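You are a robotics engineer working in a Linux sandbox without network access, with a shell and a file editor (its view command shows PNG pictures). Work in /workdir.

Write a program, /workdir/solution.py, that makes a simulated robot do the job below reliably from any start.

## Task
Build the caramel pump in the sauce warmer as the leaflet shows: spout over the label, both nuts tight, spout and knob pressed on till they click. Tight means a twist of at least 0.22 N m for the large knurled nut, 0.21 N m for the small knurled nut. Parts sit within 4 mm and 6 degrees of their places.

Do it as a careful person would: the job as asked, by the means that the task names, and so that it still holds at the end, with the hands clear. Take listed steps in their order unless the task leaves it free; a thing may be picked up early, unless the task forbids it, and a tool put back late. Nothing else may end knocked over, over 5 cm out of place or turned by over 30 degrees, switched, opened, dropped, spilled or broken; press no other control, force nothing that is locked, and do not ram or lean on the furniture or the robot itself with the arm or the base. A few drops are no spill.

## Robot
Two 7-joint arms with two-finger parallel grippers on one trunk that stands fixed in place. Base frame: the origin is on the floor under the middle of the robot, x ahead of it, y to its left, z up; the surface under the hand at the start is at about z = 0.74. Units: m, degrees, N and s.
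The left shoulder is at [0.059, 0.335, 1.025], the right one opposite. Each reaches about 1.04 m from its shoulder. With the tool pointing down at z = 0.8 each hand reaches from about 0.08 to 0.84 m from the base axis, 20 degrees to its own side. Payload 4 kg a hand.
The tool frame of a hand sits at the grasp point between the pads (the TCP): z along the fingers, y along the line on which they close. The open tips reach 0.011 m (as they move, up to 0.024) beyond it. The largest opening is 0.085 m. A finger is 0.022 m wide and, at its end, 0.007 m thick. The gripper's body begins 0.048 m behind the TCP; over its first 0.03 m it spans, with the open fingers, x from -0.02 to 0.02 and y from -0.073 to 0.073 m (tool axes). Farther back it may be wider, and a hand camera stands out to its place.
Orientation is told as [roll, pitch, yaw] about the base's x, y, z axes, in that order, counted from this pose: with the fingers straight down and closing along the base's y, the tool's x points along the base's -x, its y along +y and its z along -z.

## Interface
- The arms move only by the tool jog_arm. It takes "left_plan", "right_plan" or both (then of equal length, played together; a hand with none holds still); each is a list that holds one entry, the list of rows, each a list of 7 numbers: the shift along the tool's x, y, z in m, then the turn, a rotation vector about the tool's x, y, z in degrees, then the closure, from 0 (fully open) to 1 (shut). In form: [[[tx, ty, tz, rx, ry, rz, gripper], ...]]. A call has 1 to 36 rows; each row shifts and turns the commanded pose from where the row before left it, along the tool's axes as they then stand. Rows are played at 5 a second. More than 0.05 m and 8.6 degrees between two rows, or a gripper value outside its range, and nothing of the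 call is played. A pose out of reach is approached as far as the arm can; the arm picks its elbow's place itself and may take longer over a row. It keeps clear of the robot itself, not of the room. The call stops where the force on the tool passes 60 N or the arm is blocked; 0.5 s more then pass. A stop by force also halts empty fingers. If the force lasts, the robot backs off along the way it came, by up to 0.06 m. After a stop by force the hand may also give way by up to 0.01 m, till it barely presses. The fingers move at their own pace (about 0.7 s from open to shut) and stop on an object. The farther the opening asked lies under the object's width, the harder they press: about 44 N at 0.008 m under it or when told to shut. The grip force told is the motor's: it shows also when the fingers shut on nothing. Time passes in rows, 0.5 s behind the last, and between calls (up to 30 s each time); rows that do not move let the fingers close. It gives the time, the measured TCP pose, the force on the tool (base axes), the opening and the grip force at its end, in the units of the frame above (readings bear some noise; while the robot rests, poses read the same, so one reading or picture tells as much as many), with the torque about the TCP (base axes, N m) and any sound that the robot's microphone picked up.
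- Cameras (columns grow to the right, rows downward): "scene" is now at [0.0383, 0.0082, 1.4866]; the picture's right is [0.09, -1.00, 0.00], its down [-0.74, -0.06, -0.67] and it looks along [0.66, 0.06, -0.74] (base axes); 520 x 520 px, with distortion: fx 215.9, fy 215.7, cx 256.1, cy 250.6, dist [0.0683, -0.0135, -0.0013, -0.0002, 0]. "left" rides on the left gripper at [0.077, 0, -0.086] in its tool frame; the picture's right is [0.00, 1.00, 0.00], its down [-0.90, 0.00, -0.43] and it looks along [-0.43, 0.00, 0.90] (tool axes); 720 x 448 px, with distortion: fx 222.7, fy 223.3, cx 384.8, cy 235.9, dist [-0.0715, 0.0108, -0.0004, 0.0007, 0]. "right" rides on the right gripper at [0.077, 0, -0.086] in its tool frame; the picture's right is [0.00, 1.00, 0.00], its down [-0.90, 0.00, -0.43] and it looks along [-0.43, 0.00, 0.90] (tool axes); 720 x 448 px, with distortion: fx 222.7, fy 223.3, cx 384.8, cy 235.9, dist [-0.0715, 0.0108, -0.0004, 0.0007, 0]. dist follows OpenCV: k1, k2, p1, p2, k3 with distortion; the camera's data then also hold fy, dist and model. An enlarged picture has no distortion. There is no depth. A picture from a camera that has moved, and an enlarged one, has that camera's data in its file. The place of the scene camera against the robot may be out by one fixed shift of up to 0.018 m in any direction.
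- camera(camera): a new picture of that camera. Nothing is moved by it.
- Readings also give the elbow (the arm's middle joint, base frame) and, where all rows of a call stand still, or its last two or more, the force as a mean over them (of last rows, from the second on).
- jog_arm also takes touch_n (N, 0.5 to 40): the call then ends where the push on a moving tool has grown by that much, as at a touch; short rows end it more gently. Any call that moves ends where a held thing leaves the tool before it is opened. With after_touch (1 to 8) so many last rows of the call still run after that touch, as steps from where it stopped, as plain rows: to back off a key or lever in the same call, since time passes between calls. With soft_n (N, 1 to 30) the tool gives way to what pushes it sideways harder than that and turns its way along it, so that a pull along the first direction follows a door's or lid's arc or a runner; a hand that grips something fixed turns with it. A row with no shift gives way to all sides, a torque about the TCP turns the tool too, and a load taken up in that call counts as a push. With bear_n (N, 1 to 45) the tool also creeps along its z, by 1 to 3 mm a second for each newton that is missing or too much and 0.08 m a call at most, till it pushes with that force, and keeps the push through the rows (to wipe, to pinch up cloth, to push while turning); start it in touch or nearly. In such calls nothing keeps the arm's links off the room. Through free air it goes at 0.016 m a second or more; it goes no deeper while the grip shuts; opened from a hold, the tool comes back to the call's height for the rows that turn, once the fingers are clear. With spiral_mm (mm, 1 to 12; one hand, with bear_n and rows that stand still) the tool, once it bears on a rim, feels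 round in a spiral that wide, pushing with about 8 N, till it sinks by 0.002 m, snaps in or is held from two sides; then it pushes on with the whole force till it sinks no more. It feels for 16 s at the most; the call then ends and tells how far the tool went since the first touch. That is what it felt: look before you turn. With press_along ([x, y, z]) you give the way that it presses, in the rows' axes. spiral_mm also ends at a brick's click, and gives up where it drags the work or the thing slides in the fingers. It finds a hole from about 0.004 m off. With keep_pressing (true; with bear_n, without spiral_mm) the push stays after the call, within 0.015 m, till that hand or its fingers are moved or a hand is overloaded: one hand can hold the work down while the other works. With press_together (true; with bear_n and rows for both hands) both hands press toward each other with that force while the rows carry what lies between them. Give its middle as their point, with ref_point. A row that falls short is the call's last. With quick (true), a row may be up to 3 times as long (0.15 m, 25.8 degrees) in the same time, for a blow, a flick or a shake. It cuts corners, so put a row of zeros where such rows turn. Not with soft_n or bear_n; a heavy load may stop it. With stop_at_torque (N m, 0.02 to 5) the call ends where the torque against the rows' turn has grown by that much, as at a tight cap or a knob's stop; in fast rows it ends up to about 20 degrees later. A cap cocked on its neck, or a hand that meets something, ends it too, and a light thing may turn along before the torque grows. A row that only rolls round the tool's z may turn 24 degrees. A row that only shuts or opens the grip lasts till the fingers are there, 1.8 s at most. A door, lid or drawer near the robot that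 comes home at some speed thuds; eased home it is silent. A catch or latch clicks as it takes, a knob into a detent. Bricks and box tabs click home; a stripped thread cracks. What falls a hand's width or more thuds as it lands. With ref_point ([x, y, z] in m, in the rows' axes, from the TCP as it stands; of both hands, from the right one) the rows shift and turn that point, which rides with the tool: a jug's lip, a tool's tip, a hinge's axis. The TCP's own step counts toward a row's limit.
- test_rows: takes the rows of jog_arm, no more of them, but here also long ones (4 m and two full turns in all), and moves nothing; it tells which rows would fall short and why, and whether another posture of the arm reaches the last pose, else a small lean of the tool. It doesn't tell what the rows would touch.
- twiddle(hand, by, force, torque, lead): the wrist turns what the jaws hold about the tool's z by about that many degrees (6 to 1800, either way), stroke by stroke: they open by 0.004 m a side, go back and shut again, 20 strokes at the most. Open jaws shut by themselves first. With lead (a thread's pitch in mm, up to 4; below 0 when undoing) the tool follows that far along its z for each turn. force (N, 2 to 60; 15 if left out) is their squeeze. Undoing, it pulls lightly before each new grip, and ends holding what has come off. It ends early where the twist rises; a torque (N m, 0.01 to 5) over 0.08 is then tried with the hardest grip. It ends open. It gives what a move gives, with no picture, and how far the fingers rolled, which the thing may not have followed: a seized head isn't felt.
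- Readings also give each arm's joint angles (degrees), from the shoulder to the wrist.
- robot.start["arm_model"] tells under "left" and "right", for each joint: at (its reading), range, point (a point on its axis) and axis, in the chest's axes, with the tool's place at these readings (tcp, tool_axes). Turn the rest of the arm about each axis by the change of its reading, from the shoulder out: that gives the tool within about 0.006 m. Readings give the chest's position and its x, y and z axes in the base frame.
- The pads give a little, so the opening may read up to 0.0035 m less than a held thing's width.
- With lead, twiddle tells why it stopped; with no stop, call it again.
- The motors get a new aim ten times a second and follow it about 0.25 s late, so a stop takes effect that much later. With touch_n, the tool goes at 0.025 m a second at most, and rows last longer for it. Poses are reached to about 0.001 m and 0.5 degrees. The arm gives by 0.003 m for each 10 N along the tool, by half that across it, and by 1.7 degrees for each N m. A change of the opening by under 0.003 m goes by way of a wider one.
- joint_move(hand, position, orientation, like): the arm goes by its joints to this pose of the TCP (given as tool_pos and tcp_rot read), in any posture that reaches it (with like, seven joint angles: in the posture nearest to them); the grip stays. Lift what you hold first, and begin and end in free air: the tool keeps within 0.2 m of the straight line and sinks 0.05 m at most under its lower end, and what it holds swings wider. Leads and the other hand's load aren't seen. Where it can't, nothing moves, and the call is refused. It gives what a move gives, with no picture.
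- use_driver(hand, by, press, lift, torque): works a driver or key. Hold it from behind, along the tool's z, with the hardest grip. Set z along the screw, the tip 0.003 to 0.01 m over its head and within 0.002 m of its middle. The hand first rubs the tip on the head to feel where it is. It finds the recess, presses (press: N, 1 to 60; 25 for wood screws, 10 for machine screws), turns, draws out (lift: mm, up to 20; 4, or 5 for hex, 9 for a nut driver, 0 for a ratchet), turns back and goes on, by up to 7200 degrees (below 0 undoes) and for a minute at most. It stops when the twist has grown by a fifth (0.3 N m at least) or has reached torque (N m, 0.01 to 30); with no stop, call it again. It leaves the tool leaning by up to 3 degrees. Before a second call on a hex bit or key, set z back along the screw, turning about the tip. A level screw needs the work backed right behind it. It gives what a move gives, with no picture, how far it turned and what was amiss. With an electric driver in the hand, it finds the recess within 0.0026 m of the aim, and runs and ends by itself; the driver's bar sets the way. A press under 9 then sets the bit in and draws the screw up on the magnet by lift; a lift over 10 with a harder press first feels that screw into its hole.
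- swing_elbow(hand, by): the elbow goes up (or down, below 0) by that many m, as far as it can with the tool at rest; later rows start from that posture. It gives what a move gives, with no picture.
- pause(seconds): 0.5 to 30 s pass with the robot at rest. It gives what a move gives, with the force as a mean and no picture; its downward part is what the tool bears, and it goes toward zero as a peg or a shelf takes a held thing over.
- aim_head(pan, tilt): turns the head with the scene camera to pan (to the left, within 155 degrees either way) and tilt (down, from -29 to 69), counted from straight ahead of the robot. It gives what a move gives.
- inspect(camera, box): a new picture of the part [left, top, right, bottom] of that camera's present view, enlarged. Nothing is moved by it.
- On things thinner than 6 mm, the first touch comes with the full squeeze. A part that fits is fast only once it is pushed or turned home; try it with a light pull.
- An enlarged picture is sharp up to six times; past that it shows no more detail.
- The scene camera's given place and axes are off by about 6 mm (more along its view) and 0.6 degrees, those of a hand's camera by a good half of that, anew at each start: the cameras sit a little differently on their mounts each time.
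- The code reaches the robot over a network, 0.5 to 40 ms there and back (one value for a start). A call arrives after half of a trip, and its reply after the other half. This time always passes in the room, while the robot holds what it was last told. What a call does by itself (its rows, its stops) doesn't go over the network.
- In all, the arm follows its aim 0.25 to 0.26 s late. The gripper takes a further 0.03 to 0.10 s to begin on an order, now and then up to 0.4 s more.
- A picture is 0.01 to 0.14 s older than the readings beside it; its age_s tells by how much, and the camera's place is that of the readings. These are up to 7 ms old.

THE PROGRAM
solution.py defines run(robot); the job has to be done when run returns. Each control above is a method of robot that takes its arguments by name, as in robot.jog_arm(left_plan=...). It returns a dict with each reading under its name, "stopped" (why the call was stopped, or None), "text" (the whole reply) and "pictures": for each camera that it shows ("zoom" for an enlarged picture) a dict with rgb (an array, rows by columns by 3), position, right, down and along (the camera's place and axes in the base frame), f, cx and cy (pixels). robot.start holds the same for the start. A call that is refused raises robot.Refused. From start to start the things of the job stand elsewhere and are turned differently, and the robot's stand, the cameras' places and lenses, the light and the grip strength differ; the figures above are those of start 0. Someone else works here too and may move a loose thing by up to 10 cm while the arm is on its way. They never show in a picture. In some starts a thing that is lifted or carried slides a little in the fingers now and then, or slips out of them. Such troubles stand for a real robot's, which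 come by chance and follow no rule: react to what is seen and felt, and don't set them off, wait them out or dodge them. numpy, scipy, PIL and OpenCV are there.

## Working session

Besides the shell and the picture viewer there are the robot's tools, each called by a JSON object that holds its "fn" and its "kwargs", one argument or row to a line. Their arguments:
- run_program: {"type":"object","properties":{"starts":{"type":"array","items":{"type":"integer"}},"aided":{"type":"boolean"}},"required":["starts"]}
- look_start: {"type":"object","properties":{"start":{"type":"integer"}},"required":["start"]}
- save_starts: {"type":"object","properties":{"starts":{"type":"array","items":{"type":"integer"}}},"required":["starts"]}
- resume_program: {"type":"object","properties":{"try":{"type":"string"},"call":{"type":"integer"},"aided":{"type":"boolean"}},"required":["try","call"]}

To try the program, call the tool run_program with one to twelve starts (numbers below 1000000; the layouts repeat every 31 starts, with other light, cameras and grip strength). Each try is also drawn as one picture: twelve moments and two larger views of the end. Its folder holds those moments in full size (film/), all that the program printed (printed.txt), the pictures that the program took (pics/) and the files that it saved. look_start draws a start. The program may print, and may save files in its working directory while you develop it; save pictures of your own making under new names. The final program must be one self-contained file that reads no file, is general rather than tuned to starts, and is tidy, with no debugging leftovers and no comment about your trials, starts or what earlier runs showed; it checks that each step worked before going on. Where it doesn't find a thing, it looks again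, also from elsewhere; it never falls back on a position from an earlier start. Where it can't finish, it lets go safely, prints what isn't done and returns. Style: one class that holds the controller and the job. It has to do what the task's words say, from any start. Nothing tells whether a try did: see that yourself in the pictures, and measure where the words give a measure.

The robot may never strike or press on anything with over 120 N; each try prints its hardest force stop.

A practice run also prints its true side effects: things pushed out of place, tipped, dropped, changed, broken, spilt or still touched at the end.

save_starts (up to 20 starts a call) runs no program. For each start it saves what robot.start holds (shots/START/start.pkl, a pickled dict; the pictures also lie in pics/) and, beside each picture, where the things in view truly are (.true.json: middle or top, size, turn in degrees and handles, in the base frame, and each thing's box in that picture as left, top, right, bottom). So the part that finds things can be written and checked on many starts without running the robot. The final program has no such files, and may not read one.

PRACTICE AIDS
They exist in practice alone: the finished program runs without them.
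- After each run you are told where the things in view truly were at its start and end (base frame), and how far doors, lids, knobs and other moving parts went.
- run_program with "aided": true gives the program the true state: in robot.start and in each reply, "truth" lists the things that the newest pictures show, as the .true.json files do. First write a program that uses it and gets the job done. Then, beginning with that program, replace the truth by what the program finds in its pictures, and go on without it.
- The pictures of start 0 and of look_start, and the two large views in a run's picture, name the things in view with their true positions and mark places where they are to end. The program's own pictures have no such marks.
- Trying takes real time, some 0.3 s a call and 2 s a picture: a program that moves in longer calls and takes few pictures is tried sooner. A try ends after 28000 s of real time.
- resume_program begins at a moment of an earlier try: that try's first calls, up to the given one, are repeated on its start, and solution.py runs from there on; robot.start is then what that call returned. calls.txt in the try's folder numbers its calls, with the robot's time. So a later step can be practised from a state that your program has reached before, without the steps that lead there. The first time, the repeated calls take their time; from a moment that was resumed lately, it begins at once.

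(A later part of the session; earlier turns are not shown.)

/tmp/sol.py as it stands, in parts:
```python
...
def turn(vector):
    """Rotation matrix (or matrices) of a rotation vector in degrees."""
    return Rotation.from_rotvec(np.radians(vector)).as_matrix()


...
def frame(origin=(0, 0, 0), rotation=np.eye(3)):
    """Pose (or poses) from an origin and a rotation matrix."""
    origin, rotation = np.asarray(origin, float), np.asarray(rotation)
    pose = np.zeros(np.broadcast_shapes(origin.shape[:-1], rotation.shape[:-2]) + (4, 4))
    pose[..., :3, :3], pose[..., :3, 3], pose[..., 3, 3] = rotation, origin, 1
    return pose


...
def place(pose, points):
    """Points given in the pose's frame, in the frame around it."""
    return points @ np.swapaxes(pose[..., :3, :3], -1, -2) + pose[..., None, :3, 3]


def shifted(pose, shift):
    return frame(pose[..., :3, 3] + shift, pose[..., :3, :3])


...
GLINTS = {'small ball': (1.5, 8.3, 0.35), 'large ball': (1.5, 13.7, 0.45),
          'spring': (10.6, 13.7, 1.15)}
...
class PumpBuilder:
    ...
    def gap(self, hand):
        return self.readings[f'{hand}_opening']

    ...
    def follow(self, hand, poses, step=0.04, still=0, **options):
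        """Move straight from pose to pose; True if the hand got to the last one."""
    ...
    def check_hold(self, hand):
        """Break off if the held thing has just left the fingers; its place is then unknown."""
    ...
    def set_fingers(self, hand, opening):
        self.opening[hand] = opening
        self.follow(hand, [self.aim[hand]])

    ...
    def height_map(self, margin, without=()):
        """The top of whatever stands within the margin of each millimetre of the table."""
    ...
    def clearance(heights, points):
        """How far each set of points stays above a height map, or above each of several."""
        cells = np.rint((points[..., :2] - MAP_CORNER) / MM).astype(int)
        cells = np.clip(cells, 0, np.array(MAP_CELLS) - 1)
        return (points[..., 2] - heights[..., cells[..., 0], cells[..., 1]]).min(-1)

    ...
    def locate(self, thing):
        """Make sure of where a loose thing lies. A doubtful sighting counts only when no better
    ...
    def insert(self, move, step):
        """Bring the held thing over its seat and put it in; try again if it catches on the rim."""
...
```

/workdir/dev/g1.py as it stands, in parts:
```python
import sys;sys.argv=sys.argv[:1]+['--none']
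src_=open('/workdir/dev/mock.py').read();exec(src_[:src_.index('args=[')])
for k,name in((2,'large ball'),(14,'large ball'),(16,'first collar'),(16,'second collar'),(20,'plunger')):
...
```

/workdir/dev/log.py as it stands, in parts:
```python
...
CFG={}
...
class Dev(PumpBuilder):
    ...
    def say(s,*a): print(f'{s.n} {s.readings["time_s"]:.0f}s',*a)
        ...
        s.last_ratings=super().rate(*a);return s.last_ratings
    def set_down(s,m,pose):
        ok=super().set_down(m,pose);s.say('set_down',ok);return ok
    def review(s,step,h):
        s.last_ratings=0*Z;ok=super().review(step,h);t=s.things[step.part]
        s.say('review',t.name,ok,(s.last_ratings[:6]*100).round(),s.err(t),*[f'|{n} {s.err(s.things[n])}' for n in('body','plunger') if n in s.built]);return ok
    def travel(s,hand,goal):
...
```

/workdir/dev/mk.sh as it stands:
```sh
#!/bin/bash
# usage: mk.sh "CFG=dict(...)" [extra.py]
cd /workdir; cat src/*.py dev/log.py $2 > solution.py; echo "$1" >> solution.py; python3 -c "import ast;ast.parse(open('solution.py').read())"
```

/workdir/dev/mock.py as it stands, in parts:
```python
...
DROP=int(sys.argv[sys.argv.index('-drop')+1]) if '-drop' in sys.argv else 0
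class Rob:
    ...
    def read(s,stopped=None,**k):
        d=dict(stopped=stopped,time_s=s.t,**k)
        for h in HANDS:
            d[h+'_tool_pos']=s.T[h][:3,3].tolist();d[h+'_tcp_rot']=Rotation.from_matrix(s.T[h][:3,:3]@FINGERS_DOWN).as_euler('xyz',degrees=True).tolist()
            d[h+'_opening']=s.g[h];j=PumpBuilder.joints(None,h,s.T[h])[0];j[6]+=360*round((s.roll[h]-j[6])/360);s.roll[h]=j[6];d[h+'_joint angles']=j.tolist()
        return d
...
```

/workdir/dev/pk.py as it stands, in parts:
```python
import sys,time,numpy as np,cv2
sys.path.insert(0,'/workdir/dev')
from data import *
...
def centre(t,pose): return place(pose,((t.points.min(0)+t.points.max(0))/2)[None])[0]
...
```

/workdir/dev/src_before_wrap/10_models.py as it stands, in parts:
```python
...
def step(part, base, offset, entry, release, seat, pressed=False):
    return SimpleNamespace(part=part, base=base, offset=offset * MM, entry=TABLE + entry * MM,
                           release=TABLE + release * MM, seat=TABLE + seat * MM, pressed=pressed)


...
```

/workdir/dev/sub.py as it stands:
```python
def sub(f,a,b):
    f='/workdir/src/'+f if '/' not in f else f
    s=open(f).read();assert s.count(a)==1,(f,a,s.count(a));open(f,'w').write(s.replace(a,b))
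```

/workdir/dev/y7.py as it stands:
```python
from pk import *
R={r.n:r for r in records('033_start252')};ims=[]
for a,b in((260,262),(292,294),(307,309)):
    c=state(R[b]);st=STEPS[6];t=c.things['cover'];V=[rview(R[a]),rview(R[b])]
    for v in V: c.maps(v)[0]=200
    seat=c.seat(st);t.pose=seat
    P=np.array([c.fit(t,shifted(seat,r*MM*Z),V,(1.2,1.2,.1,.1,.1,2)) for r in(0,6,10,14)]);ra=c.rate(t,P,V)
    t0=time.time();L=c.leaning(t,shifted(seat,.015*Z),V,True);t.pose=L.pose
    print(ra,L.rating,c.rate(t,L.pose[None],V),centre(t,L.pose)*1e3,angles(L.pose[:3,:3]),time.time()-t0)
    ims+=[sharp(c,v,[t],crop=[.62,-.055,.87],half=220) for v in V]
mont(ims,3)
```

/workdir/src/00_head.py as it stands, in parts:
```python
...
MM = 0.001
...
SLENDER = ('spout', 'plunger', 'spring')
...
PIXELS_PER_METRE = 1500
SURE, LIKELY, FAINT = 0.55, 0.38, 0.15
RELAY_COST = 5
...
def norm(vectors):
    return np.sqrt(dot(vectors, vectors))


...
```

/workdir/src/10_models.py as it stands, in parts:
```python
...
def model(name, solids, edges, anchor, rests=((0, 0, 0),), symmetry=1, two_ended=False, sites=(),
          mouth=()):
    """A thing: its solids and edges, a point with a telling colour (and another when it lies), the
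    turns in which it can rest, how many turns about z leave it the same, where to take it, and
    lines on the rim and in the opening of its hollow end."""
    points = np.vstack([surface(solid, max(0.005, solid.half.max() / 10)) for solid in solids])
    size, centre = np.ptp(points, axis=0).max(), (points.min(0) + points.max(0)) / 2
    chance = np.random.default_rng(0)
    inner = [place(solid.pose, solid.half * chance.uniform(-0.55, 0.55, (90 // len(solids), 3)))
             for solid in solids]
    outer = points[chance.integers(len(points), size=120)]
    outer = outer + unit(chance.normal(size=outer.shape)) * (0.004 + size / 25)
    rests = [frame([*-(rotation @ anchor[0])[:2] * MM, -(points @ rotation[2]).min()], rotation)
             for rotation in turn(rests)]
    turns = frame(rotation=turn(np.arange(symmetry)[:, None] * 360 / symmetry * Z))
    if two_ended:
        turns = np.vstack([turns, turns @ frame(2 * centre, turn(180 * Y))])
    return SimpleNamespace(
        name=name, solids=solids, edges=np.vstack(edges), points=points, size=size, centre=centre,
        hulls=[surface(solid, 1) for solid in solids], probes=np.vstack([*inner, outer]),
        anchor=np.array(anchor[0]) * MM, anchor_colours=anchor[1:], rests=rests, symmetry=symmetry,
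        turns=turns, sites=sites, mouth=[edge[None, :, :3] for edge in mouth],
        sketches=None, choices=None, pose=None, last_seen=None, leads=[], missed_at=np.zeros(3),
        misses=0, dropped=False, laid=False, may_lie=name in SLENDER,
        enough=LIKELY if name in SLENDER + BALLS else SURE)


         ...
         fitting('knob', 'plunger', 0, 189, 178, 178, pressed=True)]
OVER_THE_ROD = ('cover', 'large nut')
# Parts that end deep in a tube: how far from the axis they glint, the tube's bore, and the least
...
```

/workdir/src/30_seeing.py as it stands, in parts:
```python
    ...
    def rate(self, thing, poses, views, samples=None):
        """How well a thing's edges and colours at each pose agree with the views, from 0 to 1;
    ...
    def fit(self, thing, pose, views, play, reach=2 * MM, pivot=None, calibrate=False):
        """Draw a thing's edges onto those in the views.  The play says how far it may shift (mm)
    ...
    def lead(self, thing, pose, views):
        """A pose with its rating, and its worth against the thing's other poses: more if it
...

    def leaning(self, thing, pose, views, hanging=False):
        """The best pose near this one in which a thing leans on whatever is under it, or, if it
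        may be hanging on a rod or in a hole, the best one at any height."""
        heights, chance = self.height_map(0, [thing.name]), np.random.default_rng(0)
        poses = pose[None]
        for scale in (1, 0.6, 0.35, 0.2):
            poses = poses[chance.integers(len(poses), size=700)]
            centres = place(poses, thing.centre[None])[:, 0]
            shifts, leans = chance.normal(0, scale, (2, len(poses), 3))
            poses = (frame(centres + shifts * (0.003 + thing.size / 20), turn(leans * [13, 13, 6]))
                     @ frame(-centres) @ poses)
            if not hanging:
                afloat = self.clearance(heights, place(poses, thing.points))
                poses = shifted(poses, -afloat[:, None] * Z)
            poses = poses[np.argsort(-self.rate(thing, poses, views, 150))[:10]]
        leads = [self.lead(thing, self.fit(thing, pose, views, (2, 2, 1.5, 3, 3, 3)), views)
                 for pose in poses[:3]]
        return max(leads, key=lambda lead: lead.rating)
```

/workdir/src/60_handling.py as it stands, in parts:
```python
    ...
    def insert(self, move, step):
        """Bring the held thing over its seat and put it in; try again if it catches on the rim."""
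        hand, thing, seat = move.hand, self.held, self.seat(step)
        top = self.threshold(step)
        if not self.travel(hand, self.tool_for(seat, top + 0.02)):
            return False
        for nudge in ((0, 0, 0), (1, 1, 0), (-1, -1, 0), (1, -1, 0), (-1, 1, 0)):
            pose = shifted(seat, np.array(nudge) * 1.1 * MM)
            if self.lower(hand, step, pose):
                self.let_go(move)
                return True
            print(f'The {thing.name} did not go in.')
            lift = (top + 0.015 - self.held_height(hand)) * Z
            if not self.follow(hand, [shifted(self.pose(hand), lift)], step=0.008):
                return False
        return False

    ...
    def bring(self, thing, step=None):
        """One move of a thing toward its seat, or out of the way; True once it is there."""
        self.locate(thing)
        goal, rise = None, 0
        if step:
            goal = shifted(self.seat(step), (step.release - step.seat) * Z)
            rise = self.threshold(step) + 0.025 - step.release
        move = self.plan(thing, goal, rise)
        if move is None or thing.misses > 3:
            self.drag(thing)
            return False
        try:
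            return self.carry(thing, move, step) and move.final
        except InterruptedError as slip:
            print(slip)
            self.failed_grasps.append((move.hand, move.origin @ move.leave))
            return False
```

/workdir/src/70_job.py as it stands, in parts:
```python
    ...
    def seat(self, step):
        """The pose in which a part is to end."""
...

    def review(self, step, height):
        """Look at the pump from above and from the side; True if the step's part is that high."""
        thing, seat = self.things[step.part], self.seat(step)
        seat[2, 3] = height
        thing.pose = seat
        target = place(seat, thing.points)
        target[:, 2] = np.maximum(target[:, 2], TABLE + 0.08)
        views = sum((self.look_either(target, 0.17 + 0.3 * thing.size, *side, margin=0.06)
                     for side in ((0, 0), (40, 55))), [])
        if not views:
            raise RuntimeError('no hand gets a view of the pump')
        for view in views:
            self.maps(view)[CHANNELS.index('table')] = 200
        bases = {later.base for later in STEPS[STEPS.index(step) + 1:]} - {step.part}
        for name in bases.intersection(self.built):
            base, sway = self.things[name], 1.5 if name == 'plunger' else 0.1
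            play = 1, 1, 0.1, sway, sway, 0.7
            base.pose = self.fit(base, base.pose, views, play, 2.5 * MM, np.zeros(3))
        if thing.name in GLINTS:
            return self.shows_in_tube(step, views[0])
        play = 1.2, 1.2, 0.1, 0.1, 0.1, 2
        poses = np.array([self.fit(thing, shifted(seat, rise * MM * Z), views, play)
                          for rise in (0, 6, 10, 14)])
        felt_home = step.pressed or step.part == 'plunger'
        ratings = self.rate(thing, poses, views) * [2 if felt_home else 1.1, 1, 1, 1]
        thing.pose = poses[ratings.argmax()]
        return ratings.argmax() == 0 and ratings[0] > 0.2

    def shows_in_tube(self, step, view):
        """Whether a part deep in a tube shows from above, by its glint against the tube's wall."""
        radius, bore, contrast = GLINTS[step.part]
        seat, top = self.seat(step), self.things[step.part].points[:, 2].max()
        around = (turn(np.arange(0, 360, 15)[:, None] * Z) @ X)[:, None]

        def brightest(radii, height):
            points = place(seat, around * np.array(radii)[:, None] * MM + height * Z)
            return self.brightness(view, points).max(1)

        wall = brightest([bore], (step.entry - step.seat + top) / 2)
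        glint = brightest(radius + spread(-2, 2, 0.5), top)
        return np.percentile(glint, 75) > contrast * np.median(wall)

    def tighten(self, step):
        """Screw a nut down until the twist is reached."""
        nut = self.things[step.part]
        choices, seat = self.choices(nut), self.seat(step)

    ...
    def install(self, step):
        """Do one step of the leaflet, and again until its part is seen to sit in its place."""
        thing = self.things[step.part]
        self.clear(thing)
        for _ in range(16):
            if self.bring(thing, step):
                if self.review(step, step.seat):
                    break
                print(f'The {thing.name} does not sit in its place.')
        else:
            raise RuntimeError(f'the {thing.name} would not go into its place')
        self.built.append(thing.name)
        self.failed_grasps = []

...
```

View /workdir/v/m.png

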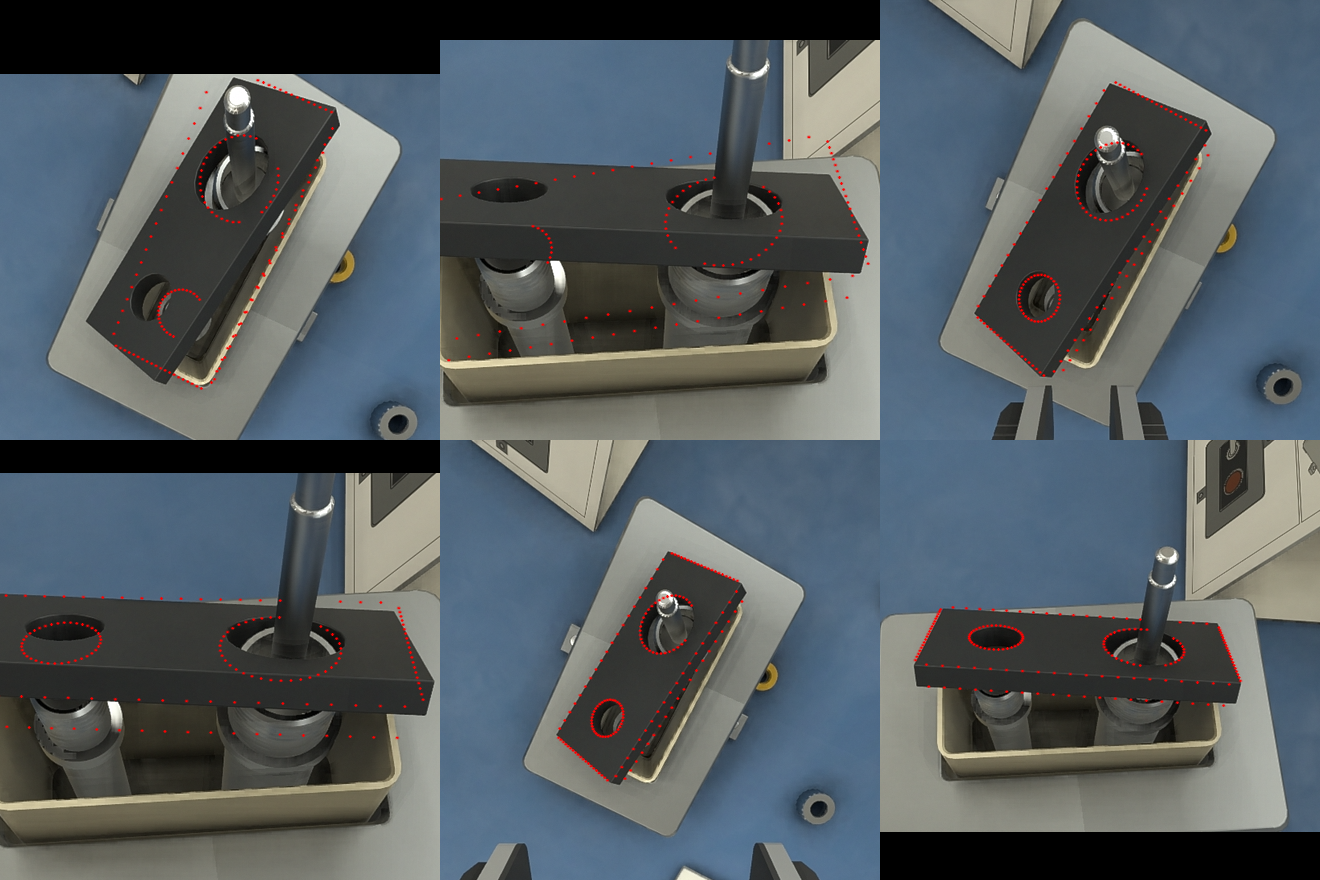

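```bash
cd /workdir; python3 - <<'E'
import sys;sys.path.insert(0,'/workdir/dev')
from sub import sub
s=open('src/30_seeing.py').read();a=s.index('    def leaning(')
sub('30_seeing.py',s[a:],'''    def leaning(self, thing, pose, views, hanging=False):
        """The best pose near this one in which a thing leans on whatever is under it, or, if it
        may be hanging on a rod or in a hole, the best one at any height."""
        heights, chance = self.height_map(0, [thing.name]), np.random.default_rng(0)
        poses = pose[None]
        for scale in (1.6, 1, 0.6, 0.35, 0.35, 0.2, 0.2) if hanging else (1, 0.6, 0.35, 0.2):
            poses = poses[chance.integers(len(poses), size=4000 if hanging else 700)]
            centres = place(poses, thing.centre[None])[:, 0]
            shifts, leans = chance.normal(0, scale, (2, len(poses), 3))
            poses = (frame(centres + shifts * (0.003 + thing.size / 20), turn(leans * [13, 13, 6]))
                     @ frame(-centres) @ poses)
            if not hanging:
                afloat = self.clearance(heights, place(poses, thing.points))
                poses = shifted(poses, -afloat[:, None] * Z)
            poses = poses[np.argsort(-self.rate(thing, poses, views, 150))[:len(poses) // 70]]
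        leads = [self.lead(thing, self.fit(thing, pose, views, (2, 2, 1.5, 3, 3, 3)), views)
                 for pose in poses[:3]]
        return max(leads, key=lambda lead: lead.rating)
''')
E
cd dev; python3 y7.py
```

```text
[0.39 0.33 0.33 0.32] 0.4240789107859647 [0.48] [604.5  -45.76 843.12] [-57.42   3.98  -5.03] 2.1536033153533936
[0.39 0.32 0.32 0.3 ] 0.6459224157759301 [0.76] [610.81 -49.02 866.51] [-36.17   1.97  -6.4 ] 2.050117015838623
[0.46 0.41 0.38 0.39] 0.6397332233518906 [0.77] [610.8  -48.91 865.61] [-35.96   2.2   -6.3 ] 0.9383213520050049
```

```bash
cd /workdir; python3 - <<'E'
import sys;sys.path.insert(0,'/workdir/dev')
from sub import sub
f='70_job.py'
sub(f,'''    def review(self, step, height):
        """Look at the pump from above and from the side; True if the step's part is that high."""
''','''    def review(self, step, height, put=True):
        """Look at the pump from above and from the side; True if the step's part is that high.
        A part that was not put there but may have fallen in has to show much more plainly."""
''')
sub(f,'''        thing.pose = poses[ratings.argmax()]
        return ratings.argmax() == 0 and ratings[0] > 0.2
''','''        thing.pose = poses[ratings.argmax()]
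        plain = ratings[0] > 0.2 if put else ratings[0] > PLAIN and not step.pressed
        if ratings.argmax() == 0 and plain:
            return True
        if thing.name not in self.built:
            self.find_lodged(thing, shifted(seat, 0.015 * Z), views)
        return False

    def find_lodged(self, thing, pose, views):
        """Look for a part that is caught askew near this pose; if it isn't, its place is unknown."""
        pose = self.leaning(thing, pose, views, hanging=True).pose
        thing.lodged = self.rate(thing, pose[None], views)[0] > PLAIN
        thing.pose, thing.views, thing.missed_at = pose if thing.lodged else None, views, pose[:3, 3]
        thing.last_seen, thing.dropped, thing.may_lie = pose[:3, 3], True, True

    def near_seat(self, step):
        """Whether a part was last seen at its seat."""
        thing = self.things[step.part]
        last = thing.last_seen if thing.pose is None else place(thing.pose, thing.centre[None])[0]
        return norm((last - place(self.seat(step), thing.centre[None])[0])[:2]) < 0.05
''')
sub(f,'''            if self.bring(thing, step):
                if self.review(step, step.seat):
''','''            put = self.bring(thing, step)
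            if put or self.near_seat(step):
                if self.review(step, step.seat, put):
''')
sub('00_head.py','SURE, LIKELY, FAINT = 0.55, 0.38, 0.15','PLAIN, SURE, LIKELY, FAINT = 0.67, 0.55, 0.38, 0.15')
sub('10_models.py','''        misses=0, dropped=False, laid=False, may_lie=name in SLENDER,
''','''        misses=0, tries=0, dropped=False, laid=False, lodged=False, may_lie=name in SLENDER,
''')
f='60_handling.py'
sub(f,'''        self.locate(thing)
        goal, rise = None, 0
''','''        if not thing.lodged:
            self.locate(thing)
        goal, rise, thing.lodged = None, 0, False
''')
sub(f,'''        for nudge in ((0, 0, 0), (1, 1, 0), (-1, -1, 0), (1, -1, 0), (-1, 1, 0)):
            pose = shifted(seat, np.array(nudge) * 1.1 * MM)
            if self.lower(hand, step, pose):
''','''        nudges, thing.tries = np.roll(NUDGES, -thing.tries, 0), thing.tries + 1
        for nudge in nudges:
            if self.lower(hand, step, shifted(seat, nudge)):
''')
sub('10_models.py','''OVER_THE_ROD =''','''NUDGES = 1.1 * MM * np.array([(0, 0, 0), (1, 1, 0), (-1, -1, 0), (1, -1, 0), (-1, 1, 0)])
OVER_THE_ROD =''')
sub('/workdir/dev/log.py','''    def review(s,step,h):
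        s.last_ratings=0*Z;ok=super().review(step,h);t=s.things[step.part]
        s.say('review',t.name,ok,(s.last_ratings[:6]*100).round(),''','''    def review(s,step,h,put=True):
        s.last_ratings=0*Z;s.four=None;ok=super().review(step,h,put);t=s.things[step.part]
        if s.four is not None: s.last_ratings=np.r_[s.four,s.last_ratings]
        s.say('review' if put else 'REVIEW-FELL',t.name,ok,'LODGED' if t.lodged else '',(s.last_ratings[:6]*100).round(),''')
sub('/workdir/dev/log.py','''    def set_down(s,m,pose):''','''    def find_lodged(s,*a):
        s.four=s.last_ratings;super().find_lodged(*a)
    def set_down(s,m,pose):''')
sub('/workdir/dev/mock.py','''    def review(s,step,h):
        s.reviewing=True;r=super().review(step,h)''','''    def review(s,step,h,put=True):
        if not put: return False
        s.reviewing=True;r=super().review(step,h)''')
E
cat > dev/x6.py <<'E'

# forced drops right over the seat, to practise the recovery
class Dev(Dev):
    over=None
    def lower(s,hand,step,pose):
        if s.over is None: s.over={};s.rng6=np.random.default_rng(int(s.readings['left_tool_pos'][0]*1e5+s.robot.start['right_tool_pos'][1]*-1e6))
        t=s.held
        if t.name not in s.over:
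            s.over[t.name]=1
            if s.rng6.random()<CFG['over'].get(t.name,0):
                g=s.rng6;c=place(s.aim[hand]@t.grip,t.centre[None])[0];d=g.normal(0,1,3)*[1,1,0]*g.choice([.001,.003,.008])
                keep=s.opening[hand];s.follow(hand,[frame(c+d+.004*Z,turn(g.normal(0,3,3)))@frame(-c)@s.aim[hand]],.008)
                s.held=None;s.set_fingers(hand,min(.085,s.gap(hand)+.006));s.follow(hand,[shifted(s.aim[hand],.03*Z)],.01)
                s.set_fingers(hand,keep);s.held=t;s.say('FORCED DROP',t.name,d*1e3,f'gap {s.gap(hand)*1e3:.0f}')
                s.check_hold(hand)
                s.say('still held');return False
        return super().lower(hand,step,pose)
E
sed -i 's/s.built.append(thing.name)/XX/' /dev/null; dev/mk.sh "CFG=dict(limit=2600,peek=0,over={'well':.3,'body':.2,'small ball':.1,'large ball':.15,'spring':.2,'plunger':.3,'cover':.7,'small nut':.6,'large nut':.7,'spout':.6,'first collar':.6,'second collar':.6,'knob':.8})" dev/x6.py; awk 'length>100{print FILENAME":"FNR": "$0}' src/*.py; sed -n '/def review/,/def shows_in/p' src/70_job.py
```

```text
src/70_job.py:70:         """Look for a part that is caught askew near this pose; if it isn't, its place is unknown."""
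src/70_job.py:73:         thing.pose, thing.views, thing.missed_at = pose if thing.lodged else None, views, pose[:3, 3]
    def review(self, step, height, put=True):
        """Look at the pump from above and from the side; True if the step's part is that high.
        A part that was not put there but may have fallen in has to show much more plainly."""
        thing, seat = self.things[step.part], self.seat(step)
        seat[2, 3] = height
        thing.pose = seat
        target = place(seat, thing.points)
        target[:, 2] = np.maximum(target[:, 2], TABLE + 0.08)
        views = sum((self.look_either(target, 0.17 + 0.3 * thing.size, *side, margin=0.06)
                     for side in ((0, 0), (40, 55))), [])
        if not views:
            raise RuntimeError('no hand gets a view of the pump')
        for view in views:
            self.maps(view)[CHANNELS.index('table')] = 200
        bases = {later.base for later in STEPS[STEPS.index(step) + 1:]} - {step.part}
        for name in bases.intersection(self.built):
            base, sway = self.things[name], 1.5 if name == 'plunger' else 0.1
            play = 1, 1, 0.1, sway, sway, 0.7
            base.pose = self.fit(base, base.pose, views, play, 2.5 * MM, np.zeros(3))
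        if thing.name in GLINTS:
            return self.shows_in_tube(step, views[0])
        play = 1.2, 1.2, 0.1, 0.1, 0.1, 2
        poses = np.array([self.fit(thing, shifted(seat, rise * MM * Z), views, play)
                          for rise in (0, 6, 10, 14)])
        felt_home = step.pressed or step.part == 'plunger'
        ratings = self.rate(thing, poses, views) * [2 if felt_home else 1.1, 1, 1, 1]
        thing.pose = poses[ratings.argmax()]
        plain = ratings[0] > 0.2 if put else ratings[0] > PLAIN and not step.pressed
        if ratings.argmax() == 0 and plain:
            return True
        if thing.name not in self.built:
            self.find_lodged(thing, shifted(seat, 0.015 * Z), views)
        return False

    def find_lodged(self, thing, pose, views):
        """Look for a part that is caught askew near this pose; if it isn't, its place is unknown."""
        pose = self.leaning(thing, pose, views, hanging=True).pose
        thing.lodged = self.rate(thing, pose[None], views)[0] > PLAIN
        thing.pose, thing.views, thing.missed_at = pose if thing.lodged else None, views, pose[:3, 3]
        thing.last_seen, thing.dropped, thing.may_lie = pose[:3, 3], True, True

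    def near_seat(self, step):
        """Whether a part was last seen at its seat."""
        thing = self.things[step.part]
        last = thing.last_seen if thing.pose is None else place(thing.pose, thing.centre[None])[0]
        return norm((last - place(self.seat(step), thing.centre[None])[0])[:2]) < 0.05

    def shows_in_tube(self, step, view):sed: couldn't edit /dev/null: not a regular file
```

```bash
cd /workdir; python3 - <<'E'
import sys;sys.path.insert(0,'/workdir/dev')
from sub import sub
f='70_job.py'
s=open('src/'+f).read();a=s.index('        if thing.name in GLINTS:');b=s.index('    def near_seat')
sub(f,s[a:b],'''        if thing.name in GLINTS:
            seated = self.shows_in_tube(step, views[0])
        else:
            play = 1.2, 1.2, 0.1, 0.1, 0.1, 2
            poses = np.array([self.fit(thing, shifted(seat, rise * MM * Z), views, play)
                              for rise in (0, 6, 10, 14)])
            felt_home = step.pressed or step.part == 'plunger'
            ratings = self.rate(thing, poses, views) * [2 if felt_home else 1.1, 1, 1, 1]
            thing.pose = poses[ratings.argmax()]
            plain = ratings[0] > 0.2 if put else ratings[0] > PLAIN and not step.pressed
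            seated = plain and ratings.argmax() == 0
        if not seated and thing.name not in self.built:
            self.find_lodged(thing, shifted(seat, 0.015 * Z), views)
        return seated

    def find_lodged(self, thing, pose, views):
        """Look for a part that is caught askew near this pose; failing that, its place is open."""
        thing.last_seen = place(pose, thing.centre[None])[0]
        pose = self.leaning(thing, pose, views, hanging=True).pose
        thing.lodged = self.rate(thing, pose[None], views)[0] > PLAIN
        thing.pose = pose if thing.lodged else None
        thing.views, thing.missed_at, thing.dropped, thing.may_lie = views, pose[:3, 3], True, True

''')
E
dev/mk.sh "CFG=dict(limit=2800,peek=0,over={'well':.3,'body':.2,'small ball':.1,'large ball':.15,'spring':.2,'plunger':.3,'cover':.7,'small nut':.6,'large nut':.7,'spout':.6,'first collar':.6,'second collar':.6,'knob':.8})" dev/x6.py; awk 'length>100{print FILENAME":"FNR": "$0}' src/*.py; cd dev; OMP_NUM_THREADS=1 timeout 400 python3 mock.py -drop 3 0 2>&1 | tail -3
```

```text
0 well:l0>0 well:r40>50* well:l0>0 body:l0>0 body:l33>60* body:l0>0 sall:r0>0 sall:r0>0 lall:r10>10 lall:l0>0 sing:r10>10 sing:r10>10 pger:r10>10 pger:r10>10 cver:l0>0 cver:l0>0 snut:r0>0 snut:r45>45* snut:r50>40* snut:l0>0 lnut:r20>20 lnut:r10>10 sout:r0>0* sout:l7>90 sout:l7>90 flar:r10>10 flar:l0>0 slar:r10>10 slar:r10>10 knob:r20>20 knob:r45>45* knob:r52>40* knob:r10>10 | 1174s 466c 130p plan109s ['The well does not sit in its place.', 'The plunger does not sit in its place.', 'The small nut does not sit in its place.', 'The first collar does not sit in its place.'] 
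```

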